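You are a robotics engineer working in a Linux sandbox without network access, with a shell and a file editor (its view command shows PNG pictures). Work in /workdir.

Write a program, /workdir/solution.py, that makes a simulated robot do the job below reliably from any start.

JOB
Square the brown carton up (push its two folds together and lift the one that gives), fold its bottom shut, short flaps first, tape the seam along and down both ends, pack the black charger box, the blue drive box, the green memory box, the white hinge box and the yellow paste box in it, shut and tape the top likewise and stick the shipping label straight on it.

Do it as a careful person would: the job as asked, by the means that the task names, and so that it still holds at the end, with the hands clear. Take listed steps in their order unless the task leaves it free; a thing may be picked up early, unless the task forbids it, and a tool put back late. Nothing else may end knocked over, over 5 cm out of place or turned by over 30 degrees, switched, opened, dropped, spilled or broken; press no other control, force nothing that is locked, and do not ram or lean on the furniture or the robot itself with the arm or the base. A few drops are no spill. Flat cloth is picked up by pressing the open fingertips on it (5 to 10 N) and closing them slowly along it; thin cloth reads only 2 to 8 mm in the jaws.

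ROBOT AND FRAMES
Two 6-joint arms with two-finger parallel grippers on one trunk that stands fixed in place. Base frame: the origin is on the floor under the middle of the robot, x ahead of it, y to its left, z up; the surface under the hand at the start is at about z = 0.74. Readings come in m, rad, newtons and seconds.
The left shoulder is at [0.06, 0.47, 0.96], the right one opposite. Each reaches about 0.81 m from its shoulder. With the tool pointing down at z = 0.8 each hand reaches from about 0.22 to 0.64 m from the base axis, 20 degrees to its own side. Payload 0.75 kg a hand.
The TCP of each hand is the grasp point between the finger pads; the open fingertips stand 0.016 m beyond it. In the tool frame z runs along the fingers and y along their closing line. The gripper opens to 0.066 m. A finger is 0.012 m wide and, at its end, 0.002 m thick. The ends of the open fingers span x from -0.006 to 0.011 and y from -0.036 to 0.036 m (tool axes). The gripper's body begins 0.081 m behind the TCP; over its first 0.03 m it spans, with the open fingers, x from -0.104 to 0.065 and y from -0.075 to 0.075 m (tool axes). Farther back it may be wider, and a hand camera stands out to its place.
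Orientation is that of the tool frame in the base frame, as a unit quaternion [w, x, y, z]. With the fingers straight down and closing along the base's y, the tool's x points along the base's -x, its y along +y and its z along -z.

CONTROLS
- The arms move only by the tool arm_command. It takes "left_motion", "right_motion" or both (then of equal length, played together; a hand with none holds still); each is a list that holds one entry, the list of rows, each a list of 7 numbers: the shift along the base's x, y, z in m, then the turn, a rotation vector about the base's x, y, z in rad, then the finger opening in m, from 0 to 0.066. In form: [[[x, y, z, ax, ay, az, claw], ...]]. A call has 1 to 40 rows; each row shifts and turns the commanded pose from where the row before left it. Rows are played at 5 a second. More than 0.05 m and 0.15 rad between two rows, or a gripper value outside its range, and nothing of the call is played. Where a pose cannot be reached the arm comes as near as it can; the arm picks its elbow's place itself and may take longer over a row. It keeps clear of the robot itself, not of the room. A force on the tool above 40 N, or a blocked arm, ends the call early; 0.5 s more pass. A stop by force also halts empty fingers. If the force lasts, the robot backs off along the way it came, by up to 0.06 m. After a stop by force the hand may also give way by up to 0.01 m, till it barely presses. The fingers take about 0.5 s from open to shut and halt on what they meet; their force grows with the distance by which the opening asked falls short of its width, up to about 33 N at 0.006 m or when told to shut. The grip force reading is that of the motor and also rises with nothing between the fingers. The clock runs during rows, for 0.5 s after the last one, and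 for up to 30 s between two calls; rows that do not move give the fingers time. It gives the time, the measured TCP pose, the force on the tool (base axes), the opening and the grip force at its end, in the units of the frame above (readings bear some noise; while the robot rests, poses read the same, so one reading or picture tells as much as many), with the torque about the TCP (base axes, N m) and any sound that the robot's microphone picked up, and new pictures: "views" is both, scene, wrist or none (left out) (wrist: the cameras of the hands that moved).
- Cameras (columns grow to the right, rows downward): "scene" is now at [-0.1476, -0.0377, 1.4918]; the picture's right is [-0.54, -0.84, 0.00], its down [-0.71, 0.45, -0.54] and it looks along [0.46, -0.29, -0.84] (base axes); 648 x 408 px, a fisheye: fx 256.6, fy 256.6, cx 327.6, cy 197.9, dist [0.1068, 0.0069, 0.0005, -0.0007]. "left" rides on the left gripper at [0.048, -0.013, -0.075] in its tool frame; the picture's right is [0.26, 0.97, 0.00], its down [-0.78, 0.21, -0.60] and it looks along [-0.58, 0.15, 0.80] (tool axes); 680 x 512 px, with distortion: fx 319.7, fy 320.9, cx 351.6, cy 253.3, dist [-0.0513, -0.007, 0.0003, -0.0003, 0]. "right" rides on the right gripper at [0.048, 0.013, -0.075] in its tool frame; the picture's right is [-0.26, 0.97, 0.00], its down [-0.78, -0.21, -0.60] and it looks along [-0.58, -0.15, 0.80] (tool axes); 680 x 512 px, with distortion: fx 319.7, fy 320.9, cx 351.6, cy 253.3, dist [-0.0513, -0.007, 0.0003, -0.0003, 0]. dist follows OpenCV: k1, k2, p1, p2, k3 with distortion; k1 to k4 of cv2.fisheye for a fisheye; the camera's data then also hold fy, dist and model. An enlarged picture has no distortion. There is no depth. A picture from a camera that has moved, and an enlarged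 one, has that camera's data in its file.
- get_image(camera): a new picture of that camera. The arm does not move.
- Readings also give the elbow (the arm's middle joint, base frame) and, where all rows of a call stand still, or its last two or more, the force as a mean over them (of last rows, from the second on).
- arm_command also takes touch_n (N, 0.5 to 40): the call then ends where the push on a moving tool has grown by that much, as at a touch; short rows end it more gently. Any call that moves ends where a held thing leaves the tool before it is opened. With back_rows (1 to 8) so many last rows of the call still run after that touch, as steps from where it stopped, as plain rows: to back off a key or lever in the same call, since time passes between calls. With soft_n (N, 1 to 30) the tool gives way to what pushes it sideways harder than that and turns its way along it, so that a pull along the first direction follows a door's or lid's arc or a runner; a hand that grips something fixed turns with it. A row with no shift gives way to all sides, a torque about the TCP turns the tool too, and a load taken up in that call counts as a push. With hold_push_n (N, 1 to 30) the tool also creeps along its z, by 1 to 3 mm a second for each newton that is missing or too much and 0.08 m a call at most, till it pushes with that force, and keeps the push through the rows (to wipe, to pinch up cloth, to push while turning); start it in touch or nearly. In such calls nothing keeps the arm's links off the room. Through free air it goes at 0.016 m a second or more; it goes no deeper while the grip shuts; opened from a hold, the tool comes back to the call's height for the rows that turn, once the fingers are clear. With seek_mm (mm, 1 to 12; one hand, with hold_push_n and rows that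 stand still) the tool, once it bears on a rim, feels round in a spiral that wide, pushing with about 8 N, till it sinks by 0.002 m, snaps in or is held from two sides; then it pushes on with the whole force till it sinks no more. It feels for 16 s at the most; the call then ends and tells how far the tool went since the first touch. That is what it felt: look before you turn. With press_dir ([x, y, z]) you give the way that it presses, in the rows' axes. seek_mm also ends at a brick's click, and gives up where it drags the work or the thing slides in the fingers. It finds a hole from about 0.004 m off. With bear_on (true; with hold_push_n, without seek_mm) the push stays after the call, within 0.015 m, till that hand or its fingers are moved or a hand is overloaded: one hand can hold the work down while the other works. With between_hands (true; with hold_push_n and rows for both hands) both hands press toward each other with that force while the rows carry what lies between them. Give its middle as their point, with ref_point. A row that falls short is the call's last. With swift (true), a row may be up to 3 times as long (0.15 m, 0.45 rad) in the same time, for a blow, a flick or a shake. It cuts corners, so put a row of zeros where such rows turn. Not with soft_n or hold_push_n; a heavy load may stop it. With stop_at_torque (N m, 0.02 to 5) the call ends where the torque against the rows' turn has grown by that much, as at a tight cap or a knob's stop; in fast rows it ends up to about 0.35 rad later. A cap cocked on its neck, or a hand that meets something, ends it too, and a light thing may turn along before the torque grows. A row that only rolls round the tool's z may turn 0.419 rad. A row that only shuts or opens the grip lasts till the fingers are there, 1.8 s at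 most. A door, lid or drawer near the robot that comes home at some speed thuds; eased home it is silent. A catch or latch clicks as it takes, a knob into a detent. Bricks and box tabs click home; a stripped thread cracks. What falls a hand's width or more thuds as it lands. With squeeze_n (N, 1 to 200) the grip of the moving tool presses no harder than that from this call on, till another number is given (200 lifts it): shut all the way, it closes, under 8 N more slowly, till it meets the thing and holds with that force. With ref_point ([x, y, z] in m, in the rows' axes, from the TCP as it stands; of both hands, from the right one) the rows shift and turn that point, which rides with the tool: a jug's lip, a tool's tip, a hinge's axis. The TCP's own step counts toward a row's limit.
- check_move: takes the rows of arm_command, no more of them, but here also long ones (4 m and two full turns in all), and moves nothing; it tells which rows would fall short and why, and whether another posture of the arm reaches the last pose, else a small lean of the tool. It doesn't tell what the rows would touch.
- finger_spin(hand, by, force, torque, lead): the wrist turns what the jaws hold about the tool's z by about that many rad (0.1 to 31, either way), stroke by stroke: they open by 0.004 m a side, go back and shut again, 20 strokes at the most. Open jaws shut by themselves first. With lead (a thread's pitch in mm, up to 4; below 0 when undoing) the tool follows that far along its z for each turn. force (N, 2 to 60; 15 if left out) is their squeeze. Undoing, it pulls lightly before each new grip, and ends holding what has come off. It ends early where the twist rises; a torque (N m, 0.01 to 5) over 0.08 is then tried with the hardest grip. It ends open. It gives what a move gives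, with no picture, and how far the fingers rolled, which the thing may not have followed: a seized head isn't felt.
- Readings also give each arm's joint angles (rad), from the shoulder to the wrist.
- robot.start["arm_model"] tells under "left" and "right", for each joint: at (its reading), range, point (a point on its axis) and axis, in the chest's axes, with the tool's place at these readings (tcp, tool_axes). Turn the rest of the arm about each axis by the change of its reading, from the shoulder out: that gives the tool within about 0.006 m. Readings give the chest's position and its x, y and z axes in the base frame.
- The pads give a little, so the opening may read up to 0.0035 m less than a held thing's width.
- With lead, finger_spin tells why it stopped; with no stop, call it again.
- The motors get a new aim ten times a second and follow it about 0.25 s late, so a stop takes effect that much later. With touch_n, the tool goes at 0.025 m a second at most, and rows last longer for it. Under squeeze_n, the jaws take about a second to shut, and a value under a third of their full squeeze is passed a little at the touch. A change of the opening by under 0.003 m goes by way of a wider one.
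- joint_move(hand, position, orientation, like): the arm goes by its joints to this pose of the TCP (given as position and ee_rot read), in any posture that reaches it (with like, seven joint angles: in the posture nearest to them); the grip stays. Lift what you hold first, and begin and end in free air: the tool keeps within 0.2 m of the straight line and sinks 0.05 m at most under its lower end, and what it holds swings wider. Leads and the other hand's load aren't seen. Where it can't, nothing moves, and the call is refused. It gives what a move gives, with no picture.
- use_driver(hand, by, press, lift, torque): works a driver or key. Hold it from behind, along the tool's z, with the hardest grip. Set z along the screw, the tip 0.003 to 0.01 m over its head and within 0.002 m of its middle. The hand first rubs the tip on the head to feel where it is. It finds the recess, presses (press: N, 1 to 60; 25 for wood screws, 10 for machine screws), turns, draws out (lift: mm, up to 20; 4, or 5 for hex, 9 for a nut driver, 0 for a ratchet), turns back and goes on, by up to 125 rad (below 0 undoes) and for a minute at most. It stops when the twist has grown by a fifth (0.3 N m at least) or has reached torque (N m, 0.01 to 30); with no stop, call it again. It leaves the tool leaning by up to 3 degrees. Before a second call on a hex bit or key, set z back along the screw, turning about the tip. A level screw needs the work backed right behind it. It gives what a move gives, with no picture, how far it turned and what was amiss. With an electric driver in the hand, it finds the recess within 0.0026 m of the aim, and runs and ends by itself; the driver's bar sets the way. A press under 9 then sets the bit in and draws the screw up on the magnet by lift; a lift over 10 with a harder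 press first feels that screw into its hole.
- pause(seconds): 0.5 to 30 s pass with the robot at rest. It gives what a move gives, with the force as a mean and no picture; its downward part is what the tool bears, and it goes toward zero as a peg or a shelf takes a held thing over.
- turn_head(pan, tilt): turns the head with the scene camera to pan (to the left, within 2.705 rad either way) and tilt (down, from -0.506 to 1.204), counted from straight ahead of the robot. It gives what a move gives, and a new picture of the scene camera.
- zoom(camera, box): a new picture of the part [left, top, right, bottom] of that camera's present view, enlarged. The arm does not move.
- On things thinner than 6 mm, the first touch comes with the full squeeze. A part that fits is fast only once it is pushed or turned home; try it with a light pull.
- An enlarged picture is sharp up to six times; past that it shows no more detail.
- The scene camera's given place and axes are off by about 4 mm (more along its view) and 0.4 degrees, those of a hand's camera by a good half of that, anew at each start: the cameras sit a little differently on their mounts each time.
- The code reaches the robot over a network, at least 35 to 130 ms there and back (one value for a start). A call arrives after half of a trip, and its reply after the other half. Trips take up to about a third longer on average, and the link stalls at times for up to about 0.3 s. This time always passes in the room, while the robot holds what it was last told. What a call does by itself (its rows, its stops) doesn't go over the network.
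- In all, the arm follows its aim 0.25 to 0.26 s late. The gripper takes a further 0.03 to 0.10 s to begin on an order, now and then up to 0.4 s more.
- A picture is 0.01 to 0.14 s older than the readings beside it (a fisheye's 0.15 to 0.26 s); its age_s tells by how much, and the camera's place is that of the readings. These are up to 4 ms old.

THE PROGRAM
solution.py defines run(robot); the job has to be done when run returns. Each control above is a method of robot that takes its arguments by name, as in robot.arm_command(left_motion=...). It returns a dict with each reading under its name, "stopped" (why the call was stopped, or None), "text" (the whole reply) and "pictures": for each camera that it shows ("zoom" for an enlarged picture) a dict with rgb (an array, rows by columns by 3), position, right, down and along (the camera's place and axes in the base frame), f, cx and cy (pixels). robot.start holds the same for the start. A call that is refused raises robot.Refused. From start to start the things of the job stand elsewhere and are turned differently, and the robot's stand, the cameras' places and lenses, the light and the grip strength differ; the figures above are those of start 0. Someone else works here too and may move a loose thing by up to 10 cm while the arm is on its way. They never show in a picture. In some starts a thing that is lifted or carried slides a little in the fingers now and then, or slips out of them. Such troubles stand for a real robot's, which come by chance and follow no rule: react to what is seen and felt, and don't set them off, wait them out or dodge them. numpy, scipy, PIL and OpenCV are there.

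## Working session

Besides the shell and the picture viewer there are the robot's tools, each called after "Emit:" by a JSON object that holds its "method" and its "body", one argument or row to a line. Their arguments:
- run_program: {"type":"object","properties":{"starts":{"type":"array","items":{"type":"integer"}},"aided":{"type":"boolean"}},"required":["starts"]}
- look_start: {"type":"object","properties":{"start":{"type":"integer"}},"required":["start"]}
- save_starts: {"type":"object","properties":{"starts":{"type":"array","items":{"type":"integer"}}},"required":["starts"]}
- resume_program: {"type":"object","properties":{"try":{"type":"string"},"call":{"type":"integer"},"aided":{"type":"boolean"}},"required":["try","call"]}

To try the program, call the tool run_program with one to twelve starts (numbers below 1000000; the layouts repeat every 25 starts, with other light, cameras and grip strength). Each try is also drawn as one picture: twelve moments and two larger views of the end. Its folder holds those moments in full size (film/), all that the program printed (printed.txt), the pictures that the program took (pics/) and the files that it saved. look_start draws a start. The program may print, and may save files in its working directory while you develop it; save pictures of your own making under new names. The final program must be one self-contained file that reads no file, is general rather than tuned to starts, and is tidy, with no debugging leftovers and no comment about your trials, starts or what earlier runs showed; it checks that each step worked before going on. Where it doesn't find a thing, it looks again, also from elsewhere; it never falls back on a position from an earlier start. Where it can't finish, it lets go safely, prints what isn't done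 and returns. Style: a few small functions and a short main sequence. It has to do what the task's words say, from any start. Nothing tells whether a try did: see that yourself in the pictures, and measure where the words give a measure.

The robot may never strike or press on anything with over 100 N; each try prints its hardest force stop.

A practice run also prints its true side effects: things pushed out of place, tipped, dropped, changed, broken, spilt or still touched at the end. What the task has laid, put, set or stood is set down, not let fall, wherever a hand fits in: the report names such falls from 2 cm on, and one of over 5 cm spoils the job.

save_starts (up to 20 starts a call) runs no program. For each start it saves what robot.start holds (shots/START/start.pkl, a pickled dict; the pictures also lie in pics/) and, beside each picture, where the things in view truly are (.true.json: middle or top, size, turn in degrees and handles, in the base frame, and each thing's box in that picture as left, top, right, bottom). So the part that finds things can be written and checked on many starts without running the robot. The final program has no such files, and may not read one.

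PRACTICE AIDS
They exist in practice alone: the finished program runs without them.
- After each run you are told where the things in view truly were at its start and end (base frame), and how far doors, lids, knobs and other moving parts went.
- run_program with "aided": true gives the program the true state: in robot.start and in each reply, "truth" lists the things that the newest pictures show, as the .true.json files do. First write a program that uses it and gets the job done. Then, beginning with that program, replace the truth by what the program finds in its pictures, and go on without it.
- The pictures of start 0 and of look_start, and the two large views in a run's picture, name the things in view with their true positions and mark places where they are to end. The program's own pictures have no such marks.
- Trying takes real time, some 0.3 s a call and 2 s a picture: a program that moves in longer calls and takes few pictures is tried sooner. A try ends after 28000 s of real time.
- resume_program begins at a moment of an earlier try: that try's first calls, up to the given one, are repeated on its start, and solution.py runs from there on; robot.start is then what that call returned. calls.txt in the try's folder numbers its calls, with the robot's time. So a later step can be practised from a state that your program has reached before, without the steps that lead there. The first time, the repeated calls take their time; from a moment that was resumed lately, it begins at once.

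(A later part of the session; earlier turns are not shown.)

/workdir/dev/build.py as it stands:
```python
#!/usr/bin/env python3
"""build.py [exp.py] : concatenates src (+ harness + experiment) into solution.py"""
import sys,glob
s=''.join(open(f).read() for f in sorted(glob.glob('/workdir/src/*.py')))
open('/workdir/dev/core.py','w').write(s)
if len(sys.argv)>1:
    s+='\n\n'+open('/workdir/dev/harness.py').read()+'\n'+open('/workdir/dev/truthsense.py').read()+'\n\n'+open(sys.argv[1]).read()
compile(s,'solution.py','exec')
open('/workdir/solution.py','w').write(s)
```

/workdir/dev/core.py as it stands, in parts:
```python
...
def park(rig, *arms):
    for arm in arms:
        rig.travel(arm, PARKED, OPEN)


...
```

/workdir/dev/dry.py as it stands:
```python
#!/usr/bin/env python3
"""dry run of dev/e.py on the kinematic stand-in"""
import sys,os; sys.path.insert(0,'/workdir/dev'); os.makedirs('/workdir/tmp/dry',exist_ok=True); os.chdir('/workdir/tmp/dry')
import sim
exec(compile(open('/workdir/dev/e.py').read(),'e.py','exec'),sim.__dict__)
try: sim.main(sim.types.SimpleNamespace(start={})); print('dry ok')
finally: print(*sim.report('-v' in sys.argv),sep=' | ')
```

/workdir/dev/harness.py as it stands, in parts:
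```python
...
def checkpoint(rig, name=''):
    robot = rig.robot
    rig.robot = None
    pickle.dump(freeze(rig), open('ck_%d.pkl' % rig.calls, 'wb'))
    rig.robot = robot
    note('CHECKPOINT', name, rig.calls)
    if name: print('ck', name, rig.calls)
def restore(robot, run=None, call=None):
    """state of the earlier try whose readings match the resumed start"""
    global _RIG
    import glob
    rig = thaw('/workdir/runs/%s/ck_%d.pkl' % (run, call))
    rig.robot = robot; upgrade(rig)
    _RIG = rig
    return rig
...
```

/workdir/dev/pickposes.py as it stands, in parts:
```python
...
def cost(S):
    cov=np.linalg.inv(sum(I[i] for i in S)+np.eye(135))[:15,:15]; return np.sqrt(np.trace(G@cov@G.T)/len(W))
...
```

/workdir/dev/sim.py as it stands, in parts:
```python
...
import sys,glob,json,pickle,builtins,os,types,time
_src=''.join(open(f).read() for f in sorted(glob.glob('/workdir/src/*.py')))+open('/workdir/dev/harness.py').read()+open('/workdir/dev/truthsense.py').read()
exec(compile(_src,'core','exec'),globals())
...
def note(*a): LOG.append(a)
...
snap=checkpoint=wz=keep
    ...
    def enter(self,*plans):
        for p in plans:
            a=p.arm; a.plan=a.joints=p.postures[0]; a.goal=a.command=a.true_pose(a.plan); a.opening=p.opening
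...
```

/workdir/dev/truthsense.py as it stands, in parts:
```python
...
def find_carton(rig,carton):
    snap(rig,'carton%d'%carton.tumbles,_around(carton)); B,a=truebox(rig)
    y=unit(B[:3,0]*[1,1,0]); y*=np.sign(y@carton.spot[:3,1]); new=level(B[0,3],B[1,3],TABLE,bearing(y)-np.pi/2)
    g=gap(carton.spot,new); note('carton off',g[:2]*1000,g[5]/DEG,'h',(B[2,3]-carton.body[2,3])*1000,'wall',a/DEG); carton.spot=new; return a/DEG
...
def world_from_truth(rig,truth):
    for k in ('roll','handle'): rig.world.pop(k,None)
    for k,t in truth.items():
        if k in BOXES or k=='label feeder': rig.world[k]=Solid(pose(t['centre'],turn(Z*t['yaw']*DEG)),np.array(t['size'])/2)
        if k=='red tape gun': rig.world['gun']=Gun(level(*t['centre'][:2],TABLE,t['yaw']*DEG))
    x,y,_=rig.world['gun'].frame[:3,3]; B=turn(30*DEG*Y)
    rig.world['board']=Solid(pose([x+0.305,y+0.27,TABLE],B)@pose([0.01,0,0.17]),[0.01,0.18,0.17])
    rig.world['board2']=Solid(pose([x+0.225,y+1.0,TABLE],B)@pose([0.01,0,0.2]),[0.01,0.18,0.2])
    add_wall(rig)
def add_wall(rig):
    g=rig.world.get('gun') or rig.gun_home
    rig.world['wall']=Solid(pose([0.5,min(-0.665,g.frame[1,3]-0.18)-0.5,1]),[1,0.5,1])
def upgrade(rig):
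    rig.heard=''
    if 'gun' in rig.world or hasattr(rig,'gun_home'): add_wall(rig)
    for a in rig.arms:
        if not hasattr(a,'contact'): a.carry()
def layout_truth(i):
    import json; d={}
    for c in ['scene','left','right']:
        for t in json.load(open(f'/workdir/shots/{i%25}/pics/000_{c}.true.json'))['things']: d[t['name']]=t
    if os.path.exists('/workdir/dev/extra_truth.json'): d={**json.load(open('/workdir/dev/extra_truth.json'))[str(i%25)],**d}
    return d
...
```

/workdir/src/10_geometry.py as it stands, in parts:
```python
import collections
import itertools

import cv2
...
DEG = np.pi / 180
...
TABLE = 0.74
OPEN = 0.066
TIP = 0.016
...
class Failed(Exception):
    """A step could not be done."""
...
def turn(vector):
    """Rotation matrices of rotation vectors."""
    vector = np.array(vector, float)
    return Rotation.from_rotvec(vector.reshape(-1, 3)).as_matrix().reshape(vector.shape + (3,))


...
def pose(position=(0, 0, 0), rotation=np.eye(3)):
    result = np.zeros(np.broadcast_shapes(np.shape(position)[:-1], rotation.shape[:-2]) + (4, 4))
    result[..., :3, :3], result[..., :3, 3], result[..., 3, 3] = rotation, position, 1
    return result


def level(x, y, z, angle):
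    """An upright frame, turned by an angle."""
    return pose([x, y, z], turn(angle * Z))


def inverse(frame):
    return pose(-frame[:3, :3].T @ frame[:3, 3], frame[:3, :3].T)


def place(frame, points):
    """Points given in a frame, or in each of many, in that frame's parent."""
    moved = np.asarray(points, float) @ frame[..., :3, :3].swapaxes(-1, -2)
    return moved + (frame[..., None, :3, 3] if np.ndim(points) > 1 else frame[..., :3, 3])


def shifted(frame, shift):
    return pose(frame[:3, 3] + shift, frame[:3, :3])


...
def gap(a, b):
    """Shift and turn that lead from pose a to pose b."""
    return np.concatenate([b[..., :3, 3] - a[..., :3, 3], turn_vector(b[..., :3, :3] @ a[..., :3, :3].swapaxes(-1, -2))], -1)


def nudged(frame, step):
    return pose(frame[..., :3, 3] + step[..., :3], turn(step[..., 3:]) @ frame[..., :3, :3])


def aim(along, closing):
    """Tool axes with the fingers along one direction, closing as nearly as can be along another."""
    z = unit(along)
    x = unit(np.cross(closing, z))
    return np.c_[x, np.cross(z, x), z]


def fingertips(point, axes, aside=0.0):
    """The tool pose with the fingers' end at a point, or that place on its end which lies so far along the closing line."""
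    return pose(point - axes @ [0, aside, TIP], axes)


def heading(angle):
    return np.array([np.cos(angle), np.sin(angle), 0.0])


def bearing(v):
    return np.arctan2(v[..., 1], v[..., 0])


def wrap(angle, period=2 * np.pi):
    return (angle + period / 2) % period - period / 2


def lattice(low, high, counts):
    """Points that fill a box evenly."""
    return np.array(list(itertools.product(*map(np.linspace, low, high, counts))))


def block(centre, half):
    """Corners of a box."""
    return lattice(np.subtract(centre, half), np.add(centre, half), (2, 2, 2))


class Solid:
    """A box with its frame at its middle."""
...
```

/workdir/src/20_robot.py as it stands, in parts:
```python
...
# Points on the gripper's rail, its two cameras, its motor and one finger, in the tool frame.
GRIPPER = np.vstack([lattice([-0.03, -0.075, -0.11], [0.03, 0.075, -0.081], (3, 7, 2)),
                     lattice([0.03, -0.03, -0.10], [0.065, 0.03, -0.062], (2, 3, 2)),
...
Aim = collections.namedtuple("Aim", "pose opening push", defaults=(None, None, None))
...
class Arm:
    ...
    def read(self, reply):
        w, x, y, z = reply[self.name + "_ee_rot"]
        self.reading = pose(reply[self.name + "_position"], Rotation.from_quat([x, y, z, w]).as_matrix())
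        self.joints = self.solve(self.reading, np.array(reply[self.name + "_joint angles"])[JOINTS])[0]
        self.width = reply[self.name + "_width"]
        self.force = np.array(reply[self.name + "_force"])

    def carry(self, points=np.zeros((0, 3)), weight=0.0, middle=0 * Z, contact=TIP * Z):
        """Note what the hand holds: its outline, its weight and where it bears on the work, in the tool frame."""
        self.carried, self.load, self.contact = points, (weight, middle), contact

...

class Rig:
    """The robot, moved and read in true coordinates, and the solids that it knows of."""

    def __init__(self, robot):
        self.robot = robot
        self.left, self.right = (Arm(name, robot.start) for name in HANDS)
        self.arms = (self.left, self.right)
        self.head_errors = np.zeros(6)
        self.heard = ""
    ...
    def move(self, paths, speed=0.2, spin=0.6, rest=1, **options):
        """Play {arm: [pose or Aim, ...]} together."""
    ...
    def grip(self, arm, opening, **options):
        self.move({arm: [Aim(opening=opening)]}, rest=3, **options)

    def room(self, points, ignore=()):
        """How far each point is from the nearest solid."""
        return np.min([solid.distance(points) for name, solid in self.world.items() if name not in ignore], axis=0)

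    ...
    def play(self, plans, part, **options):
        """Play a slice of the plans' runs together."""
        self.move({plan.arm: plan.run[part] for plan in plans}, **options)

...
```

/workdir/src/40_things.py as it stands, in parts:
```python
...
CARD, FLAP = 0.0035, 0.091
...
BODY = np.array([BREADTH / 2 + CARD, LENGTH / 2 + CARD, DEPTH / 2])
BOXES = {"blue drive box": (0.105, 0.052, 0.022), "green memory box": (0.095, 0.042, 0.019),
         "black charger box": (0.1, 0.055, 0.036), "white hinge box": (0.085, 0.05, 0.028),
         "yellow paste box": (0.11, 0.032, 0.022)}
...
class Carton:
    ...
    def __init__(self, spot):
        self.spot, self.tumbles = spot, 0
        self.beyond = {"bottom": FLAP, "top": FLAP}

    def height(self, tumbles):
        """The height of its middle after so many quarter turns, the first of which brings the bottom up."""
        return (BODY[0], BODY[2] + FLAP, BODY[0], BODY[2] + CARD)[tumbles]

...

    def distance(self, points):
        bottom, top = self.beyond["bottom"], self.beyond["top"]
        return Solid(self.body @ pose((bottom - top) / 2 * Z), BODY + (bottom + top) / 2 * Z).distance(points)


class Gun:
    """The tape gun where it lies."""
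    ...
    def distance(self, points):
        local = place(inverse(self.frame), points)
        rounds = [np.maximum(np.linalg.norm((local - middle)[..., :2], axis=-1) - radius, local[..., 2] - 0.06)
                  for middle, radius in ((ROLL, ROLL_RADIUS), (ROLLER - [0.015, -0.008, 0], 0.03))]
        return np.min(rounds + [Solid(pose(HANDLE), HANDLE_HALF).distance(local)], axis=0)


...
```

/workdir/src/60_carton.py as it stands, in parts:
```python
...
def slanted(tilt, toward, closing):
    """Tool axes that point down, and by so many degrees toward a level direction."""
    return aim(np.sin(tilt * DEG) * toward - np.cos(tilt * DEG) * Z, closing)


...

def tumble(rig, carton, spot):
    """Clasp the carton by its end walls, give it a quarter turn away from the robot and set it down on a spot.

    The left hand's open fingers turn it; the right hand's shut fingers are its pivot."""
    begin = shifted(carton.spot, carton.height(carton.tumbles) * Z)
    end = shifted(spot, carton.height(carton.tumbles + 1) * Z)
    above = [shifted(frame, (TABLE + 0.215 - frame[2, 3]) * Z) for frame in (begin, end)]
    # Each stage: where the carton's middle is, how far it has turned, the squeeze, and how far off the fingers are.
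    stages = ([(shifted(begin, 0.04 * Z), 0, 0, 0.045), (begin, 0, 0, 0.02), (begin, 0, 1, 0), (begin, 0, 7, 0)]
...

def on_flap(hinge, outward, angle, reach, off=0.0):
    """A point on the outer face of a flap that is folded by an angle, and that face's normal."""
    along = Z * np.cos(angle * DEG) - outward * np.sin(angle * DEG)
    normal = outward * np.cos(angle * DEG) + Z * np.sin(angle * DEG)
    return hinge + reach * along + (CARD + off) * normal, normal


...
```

View /workdir/tmp/a.png

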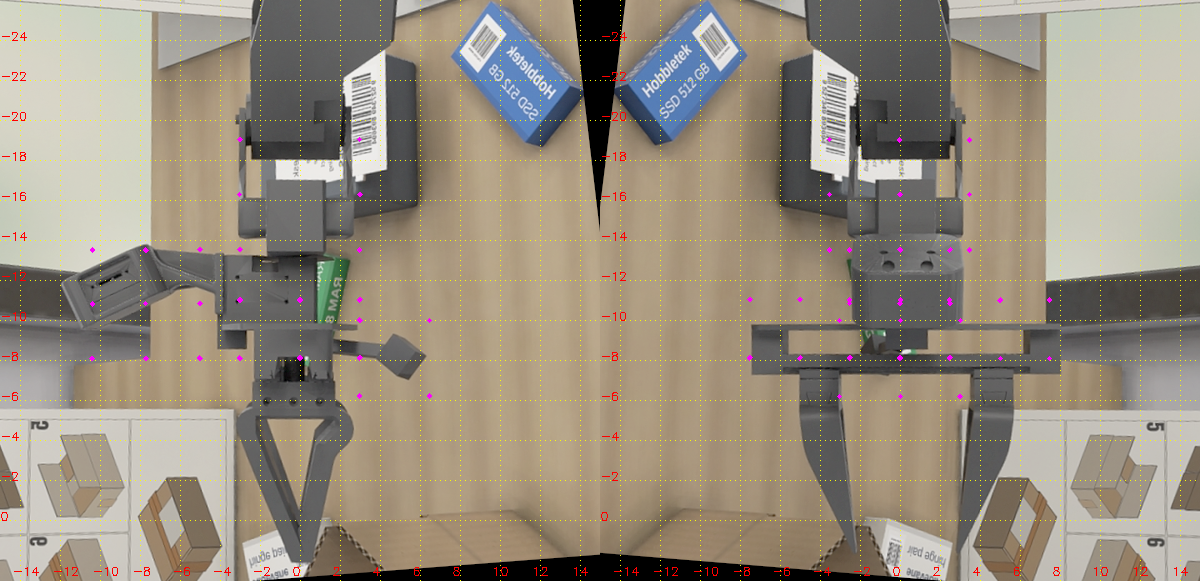

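```bash
cd /workdir && python3 - <<'E'
p='/workdir/src/20_robot.py'; s=open(p).read()
a=s.index('GRIPPER = '); b=s.index('Aim = ')
s=s[:a]+'''GRIPPER = np.vstack([lattice([-0.033, -0.077, -0.098], [0.028, 0.077, -0.078], (3, 7, 2)),
                     lattice([0.042, -0.024, -0.094], [0.063, 0.024, -0.074], (2, 3, 2)),
                     [[x, y, z] for y in (-0.027, 0, 0.027) for x, z in
                      ((-0.108, -0.097), (-0.117, -0.119), (-0.075, -0.139), (-0.07, -0.112), (-0.042, -0.132))],
                     lattice([-0.028, -0.03, -0.19], [0.028, 0.03, -0.135], (2, 3, 3))])
FINGER = np.vstack([lattice([-w, 0, z], [w, t, z], (2, 2, 1)) for w, t, z in
                    ((0.006, 0.002, TIP), (0.011, 0.007, 0), (0.017, 0.013, -0.02), (0.027, 0.021, -0.048))])

'''+s[b:]
open(p,'w').write(s)

p='/workdir/src/40_things.py'; s=open(p).read()
s=s.replace("self.spot, self.tumbles = spot, 0","self.spot, self.tumbles, self.hollow = spot, 0, False")
s=s.replace("""    def distance(self, points):
        bottom, top""","""    def distance(self, points):
        if self.hollow:
            local = place(inverse(self.lid), points)
            sideways = (np.abs(local[..., :2]) - BODY[:2] + CARD).max(-1)
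            return np.hypot(sideways, np.maximum(local[..., 2] - FLAP + 0.025, 0))
        bottom, top""")
open(p,'w').write(s)

p='/workdir/src/60_carton.py'; s=open(p).read()
a=s.index('def tumble'); b=s.index('def on_flap')
s=s[:a]+'''def plan_clasp(rig, carton, spot, quarters):
    """Both hands' runs that clasp the carton by its end walls and bring it to a spot, with a quarter turn or none.

    The left hand's open fingers turn it; the right hand's shut fingers are its pivot."""
    begin = shifted(carton.spot, carton.height(carton.tumbles) * Z)
    end = shifted(spot, carton.height(carton.tumbles + quarters) * Z)
    above = [shifted(frame, quarters * (TABLE + 0.215 - frame[2, 3]) * Z) for frame in (begin, end)]
    # Each stage: where the carton's middle is, how far it has turned, the squeeze, and how far off the fingers are.
    stages = ([(shifted(begin, 0.04 * Z), 0, 0, 0.045), (begin, 0, 0, 0.02), (begin, 0, 1, 0), (begin, 0, 7, 0)]
              + [(nudged(above[0], gap(*above) * share), share, 7, 0) for share in np.linspace(0, 1, 7)]
              + [(shifted(end, quarters * 0.02 * Z), 1, 7, 0), (end, 1, 7, 0), (end, 1, 0, 0), (end, 1, 0, 0.025),
                 (shifted(end, 0.04 * Z), 1, 0, 0.04)])
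    grasp = (0.02 * Z, 0 * Z, 0.02 * Z, -0.015 * X)[carton.tumbles]

    def clasp(side, axes):
        spins = [turn((share if quarters else 1) * np.pi / 2 * Y) for _, share, _, _ in stages]
        return [Aim(frame @ fingertips(spin @ grasp + side * (BODY[1] + off) * Y, axes(spin)), None, -side * force * frame[:3, 1])
                for (frame, _, force, off), spin in zip(stages, spins)]

    def pivot(lean, round_):
        return clasp(-1, lambda spin: turn(round_ * DEG * Y) @ slanted(90 - lean, Y, -X))

    def turner(lean):
        return clasp(1, lambda spin: spin @ aim(X * np.sin(lean * DEG) - Y * np.cos(lean * DEG), Z))

    with rig.without("carton"):
        right = rig.plan(rig.right, pivot, 0.0, lean=(35, 43, 25), round_=(-45, -20, -70, 0))
        return [right, rig.plan(rig.left, turner, 0.06, beside=right, lean=(25, 33, 15, 42, 5, -10))]


def move_carton(rig, carton, spots, quarters):
    """Bring the carton to the first of these spots that suits the arms."""
    plans, spot = first_good((plan_clasp(rig, carton, spot, quarters), spot) for spot in spots)
    rig.enter(*plans)
    for part, speed in ((np.s_[1:2], 0.15), (np.s_[2:4], 0.04), (np.s_[4:-4], 0.06 + 0.08 * quarters),
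                        (np.s_[-4:-2], 0.04), (np.s_[-2:], 0.1)):
        rig.play(plans, part, speed=speed)
    carton.spot, carton.tumbles = spot, carton.tumbles + quarters


'''+s[b:]
open(p,'w').write(s)

p='/workdir/src/20_robot.py'; s=open(p).read()
s=s.replace('''class Rig:''','''def first_good(options, enough=0.4):
    """Of options (plans, anything), the first whose plans all have enough to spare, or else the best."""
    best = (-np.inf, None)
    for option in options:
        best = max(best, (min(plan.score for plan in option[0]), option), key=lambda entry: entry[0])
        if best[0] >= enough:
            break
    if best[1] is None:
        raise Failed("there is no room on the table")
    return best[1]


class Rig:''')
s=s.replace('''    def room(self''','''    @contextlib.contextmanager
    def without(self, name):
        """Leave a solid out of the world for a while."""
        solid = self.world.pop(name)
        try:
            yield solid
        finally:
            self.world[name] = solid

    def room(self''')
open(p,'w').write(s)
p='/workdir/src/10_geometry.py'; s=open(p).read()
s=s.replace("import collections\n","import collections\nimport contextlib\n")
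open(p,'w').write(s)
p='/workdir/dev/truthsense.py'; s=open(p).read()
s=s.replace("    for a in rig.arms:\n        if not hasattr(a,'contact')","    if 'carton' in rig.world and isinstance(rig.world['carton'],Carton): rig.world['carton'].hollow=False\n    if not hasattr(rig,'zone') and 'gun' in rig.world: add_zone(rig,layout_truth(19))\n    for a in rig.arms:\n        if not hasattr(a,'contact')")
s=s.replace("    add_wall(rig)\ndef add_wall","    add_wall(rig); add_zone(rig,truth)\ndef add_wall")
s+='''def add_zone(rig,T):
    t=T['brown carton']; f=pose(np.r_[t['centre'][:2],TABLE],turn(Z*(t['yaw']+90)*DEG))
    pts=[place(f,[[-.1415,.12,0],[.1415,.12,0],[.1415,-.3,0],[-.1415,-.3,0]])]+[s.corners for k,s in rig.world.items() if k in BOXES or k=='label feeder']
    rig.zone=spatial.ConvexHull(np.vstack(pts)[:,:2]).equations
def find_box(rig,name):
    b=rig.world[name]; snap(rig,name[:4],block(b.middle,[0.1,0.1,0.05])); t=rig.truth[name]
    if name not in rig.fresh: note('not seen',name); return
    new=pose(t['centre'],turn(Z*t['yaw']*DEG)); g=gap(b.frame,new); note('box off',name,g[:3]*1000,wrap(g[5],np.pi)/DEG); b.frame=new
'''
open(p,'w').write(s)
E
echo "find_box=keep" >> dev/sim.py
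cat > src/65_pack.py <<'E'


# ---------------------------------------------------------------- moving and packing the boxes

# The gripper fits between the long flaps only if it leans toward its small camera.
LEAN = 20
FLOOR = TABLE + 2 * CARD
STACK = {"black charger box": 0.0, "white hinge box": 0.036, "yellow paste box": 0.064}
ENDS = {"blue drive box": -0.034, "green memory box": 0.034}


def box_grasp(box, tilt):
    """The tool's pose in a box's frame, with the fingers on its long sides."""
    return fingertips([0.005, 0, max(0.005, 2 * box.half[2] - 0.026) - box.half[2]], slanted(tilt, X, Y))


def jaws_for(box):
    return min(OPEN, 2 * box.half[1] + 0.02)


def inside_zone(rig, points):
    """How far points lie within the stretch of table that the job's things took up at first."""
    return -(points[..., :2] @ rig.zone[:, :2].T + rig.zone[:, 2]).max(-1)


def free_places(rig, box, keep_off):
    """Places on the table for a box's middle, with that much room round them."""
    places = lattice([0.2, -0.6, box.half[2] + TABLE], [0.7, 0.4, 0], (26, 51, 1))
    return places[(inside_zone(rig, places) > 0.03) & (rig.room(places, ["table"]) > keep_off)]


def sweep_room(rig, box, goal):
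    """How far a box keeps from all else as it slides straight to a goal."""
    rim = lattice(-box.half * [1, 1, 0], box.half * [1, 1, 0], (5, 2, 1))
    step = gap(box.frame, goal)
    room = rig.room(place(nudged(box.frame, np.linspace(0 * step, step, 16)), rim), ["table"]).min(1)
    return room[-1] if room.min() > min(0.012, room[0] - 0.002) else -1


def plan_drag(rig, arm, box, goals):
    """Two fingertips bear on the box's top and take it along."""
    def run(goal, tilt, swing):
        toward = heading(bearing(box.middle - arm.shoulder) + swing * DEG)
        hold = inverse(box.frame) @ fingertips(box.middle + (box.half[2] + 0.002) * Z, slanted(tilt, toward, np.cross(Z, toward)))
        begin, end = box.frame @ hold, goal @ hold
        return [shifted(begin, 0.06 * Z), begin, Aim(begin, None, -4 * Z), Aim(end, None, -4 * Z), Aim(end, None, 0 * Z),
                shifted(end, 0.06 * Z)]

    return rig.plan(arm, run, 2 * box.half[1] - 0.012, goal=goals, tilt=(33, 45, 55, 20), swing=(0, 15, -15, 30, -30))


def plan_pick(rig, arm, box, frame, tilts):
    def run(tilt, end):
        grasp = frame @ level(0, 0, 0, end) @ box_grasp(box, tilt)
        return [shifted(grasp, 0.075 * Z), grasp, shifted(grasp, 0.075 * Z)]

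    return rig.plan(arm, run, jaws_for(box), touch=("table",), tilt=tilts, end=(0, np.pi))


def pick(rig, name, plan):
    arm, box = plan.arm, rig.world.pop(name)
    rig.play([plan], np.s_[1:2], speed=0.08, rest=2)
    rig.grip(arm, 2 * box.half[1] - 0.007)
    arm.carry(place(inverse(arm.goal), box.corners), 1.0)
    rig.play([plan], np.s_[2:], speed=0.1)
    return box


def set_down(rig, box, plan):
    rig.enter(plan)
    rig.play([plan], np.s_[1:-2], speed=0.1, rest=0) if len(plan.run) > 3 else None
    rig.play([plan], np.s_[-2:-1], speed=0.05, rest=2)
    plan.arm.carry()
    rig.grip(plan.arm, min(OPEN, 2 * box.half[1] + 0.011))
    rig.play([plan], np.s_[-1:], speed=0.12)


def shift_box(rig, name, cost, along):
    """Drag or carry a box to a place of lower cost; along(place) gives the heading that it had best have there."""
    with rig.without(name) as box:
        places = free_places(rig, box, box.half[0] + 0.015)
        costs = cost(places) + 0.15 * np.linalg.norm(places - box.middle, axis=1)
        places = places[np.argsort(costs)][:np.count_nonzero(costs < cost(box.middle) + 0.015)]
        now = bearing(box.frame[:3, 0])

        def goals(arm, turn_limit, free):
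            found = []
            for spot in places[np.linalg.norm((places - arm.shoulder)[:, :2], axis=1) < 0.7]:
                if len(found) < 6 and all(np.linalg.norm(spot - goal[:3, 3]) > 0.035 for goal in found):
                    goal = level(*spot, now + np.clip(wrap(along(spot) - now, np.pi), -turn_limit, turn_limit))
                    found += [goal] * free(goal)
            return found

        def options():
            arms = sorted(rig.arms, key=lambda arm: np.linalg.norm(box.middle - arm.shoulder))
            for arm in arms:
                slides = goals(arm, 0.8, lambda goal: bool(sweep_room(rig, box, goal) > 0.012))
                if slides:
                    plan = plan_drag(rig, arm, box, slides)
                    yield [plan], plan.choice["goal"]
            for arm in arms:
                take = plan_pick(rig, arm, box, box.frame, (20, 5, 35, 48))
                for goal in goals(arm, np.pi, lambda goal: True) * (take.score > 0):
                    yield [take, plan_pick(rig, arm, box, goal, (take.choice["tilt"],))], goal

        plans, goal = first_good(options(), 0.25)
    rig.enter(plans[0])
    if len(plans) == 1:
        rig.play(plans, np.s_[1:3], speed=0.05)
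        rig.play(plans, np.s_[3:], speed=0.07)
    else:
        set_down(rig, pick(rig, name, plans[0]), plans[1])
    rig.world[name] = Solid(goal, box.half)


def plan_inside(rig, arm, carton, opening, poses):
    """A run inside the open carton, given for a hand that points away from the robot, or the same turned about."""
    def run(way):
        return [carton.spot @ level(0, 0, 0, way) @ target for target in poses(np.cos(way))]

    carton.hollow = True
    plan = rig.plan(arm, run, opening, touch=("table", "carton"), way=(0, np.pi))
    carton.hollow = False
    return plan


def plan_stow(rig, arm, carton, name):
    box = rig.world[name]

    def poses(sign):
        low = pose([0.011, sign * ENDS.get(name, 0), FLOOR - TABLE + STACK.get(name, 0) + box.half[2]]) @ box_grasp(box, LEAN)
        high = shifted(low, [0.003, -low[1, 3] / 2, 0.245 - low[2, 3]])
        return [high, shifted(low, [0, 0, 0.02]), low, high]

    return plan_inside(rig, arm, carton, jaws_for(box), poses)


def pack_box(rig, carton, name):
    for attempt in range(6):
        find_box(rig, name)
        stows = [plan for plan in (plan_stow(rig, arm, carton, name) for arm in rig.arms[::-1]) if plan.score > 0.05]
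        with rig.without(name) as box:
            plans, _ = first_good((([plan_pick(rig, stow.arm, box, box.frame, (LEAN,)), stow], None) for stow in stows), 0.15)
        if plans[0].score > 0.1:
            rig.enter(plans[0])
            set_down(rig, pick(rig, name, plans[0]), plans[1])
            park(rig, plans[0].arm)
            return
        shoulders = np.array([stow.arm.shoulder * [1, 1, 0] for stow in stows])
        reaches = lambda places: np.linalg.norm(places[..., None, :] * [1, 1, 0] - shoulders, axis=-1)
        shift_box(rig, name, lambda places: np.maximum(reaches(places).min(-1) - 0.56, 0) + np.maximum(0.11 - carton.distance(places), 0),
                  lambda spot: bearing(spot - shoulders[reaches(spot).argmin()]))
        park(rig, *rig.arms)
    raise Failed(f"the {name} cannot be got hold of")


def spread_boxes(rig, carton):
    """Push the first two boxes apart to the end walls, out of the way of the short flaps."""
    def poses(sign):
        at = lambda along, up: fingertips([0.016, sign * along, FLOOR - TABLE + up], slanted(LEAN, X, Y))
        return [at(0, 0.22), at(0.0025, 0.035), at(0.0025, 0.005), at(-0.03, 0.005), at(0.037, 0.005), at(0, 0.005), at(0, 0.22)]

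    (plan,), _ = first_good((([plan_inside(rig, arm, carton, 0.0, poses)], None) for arm in rig.arms[::-1]), 0.15)
    rig.enter(plan)
    rig.play([plan], np.s_[1:2], speed=0.12, rest=0)
    rig.play([plan], np.s_[2:3], speed=0.04)
    rig.move({plan.arm: [Aim(opening=opening) for opening in np.linspace(0.01, OPEN, 7)]})
    rig.play([plan], np.s_[3:-1], speed=0.05)
    rig.play([plan], np.s_[-1:], speed=0.15)
    park(rig, plan.arm)
E
cat > dev/e.py <<'E'
def main(robot):
    rig=restore(robot,'051_start19',103); L,R=rig.arms; c=rig.world['carton']
    c.beyond['bottom']=CARD
    move_carton(rig,c,[level(0.44,-0.15,TABLE,10*DEG)],1); find_carton(rig,c)
    move_carton(rig,c,[level(x,y,TABLE,0) for x,y in ((0.39,-0.02),(0.41,-0.04),(0.41,-0.08))],1); park(rig,L,R); find_carton(rig,c); checkpoint(rig,'upright')
    for name in BOXES:
        pack_box(rig,c,name); find_carton(rig,c); note('PACKED',name,place(inverse(c.spot),rig.truth[name]['centre'])*1000,rig.truth[name]['yaw'],name in rig.fresh)
        if name[0]=='g': spread_boxes(rig,c); find_carton(rig,c); checkpoint(rig,'spread')
    checkpoint(rig,'packed')
E
python3 dev/build.py dev/e.py && time python3 dev/dry.py -v 2>&1 | sed -E 's/\[array\([^)]*\)/[G/g' | tr -d '\n' | sed -E 's/\[array\([^)]*\)/[G/g' | cut -c1-3500
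```

```text
plan_clasp r 0.87 [43, -45]  | plan_clasp l 0.46 [5] body/trunk@7% | plan_clasp r 0.95 [43, -45]  | plan_clasp l 0.88 [33]  | plan_inside r 0.34 [0] body/carton@38% | plan_inside l -0.74 [0] reach@0% | plan_pick r -9.74 [20, 0] reach@0% | plan_drag l 0.70 [G, 33, 15]  | plan_inside r 0.34 [0] body/carton@38% | plan_inside l -0.74 [0] reach@0% | plan_pick r -5.53 [20, 0] reach@0% | plan_drag l 0.74 [G, 33, 0]  | plan_inside r 0.34 [0] body/carton@38% | plan_inside l -0.74 [0] reach@0% | plan_pick r -5.53 [20, 0] reach@0% | plan_drag l 0.74 [G, 33, 0]  | plan_inside r 0.34 [0] body/carton@38% | plan_inside l -0.74 [0] reach@0% | plan_pick r -5.53 [20, 0] reach@0% | plan_drag l 0.74 [G, 33, 0]  | plan_inside r 0.34 [0] body/carton@38% | plan_inside l -0.74 [0] reach@0% | plan_pick r -5.53 [20, 0] reach@0% | plan_drag l 0.74 [G, 33, 0]  | plan_inside r 0.34 [0] body/carton@38% | plan_inside l -0.74 [0] reach@0% | plan_pick r -5.53 [20, 0] reach@0% | plan_drag l 0.74 [G, 33, 0] Traceback (most recent call last):  File "/workdir/dev/dry.py", line 6, in <module>    try: sim.main(sim.types.SimpleNamespace(start={})); print('dry ok')         ~~~~~~~~^^^^^^^^^^^^^^^^^^^^^^^^^^^^^^^^^^^^^  File "e.py", line 7, in main    def keep(*a,**k): pass            ^^^^^^^^^^^^^^  File "core", line 1073, in pack_boxsim.Failed: the blue drive box cannot be got hold of
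real	0m6.395s
user	0m6.164s
sys	0m0.278s
```

```bash
cd /workdir; ls; wc -l src/*.py dev/*.py
```

```text
dev
pics
runs
shots
solution.py
src
start0
tmp
   184 src/10_geometry.py
   344 src/20_robot.py
   128 src/30_calibrate.py
    73 src/40_things.py
   190 src/60_carton.py
   170 src/65_pack.py
   120 src/70_tape.py
     9 dev/build.py
    23 dev/calib_start.py
  1209 dev/core.py
     7 dev/dry.py
    31 dev/dv.py
     9 dev/e.py
    47 dev/exp1.py
    44 dev/fiterr.py
   104 dev/harness.py
    30 dev/kin.py
    46 dev/lib0.py
    13 dev/mont.py
    39 dev/pickposes.py
    83 dev/sfm.py
    69 dev/sim.py
    56 dev/truthsense.py
  3028 total
```

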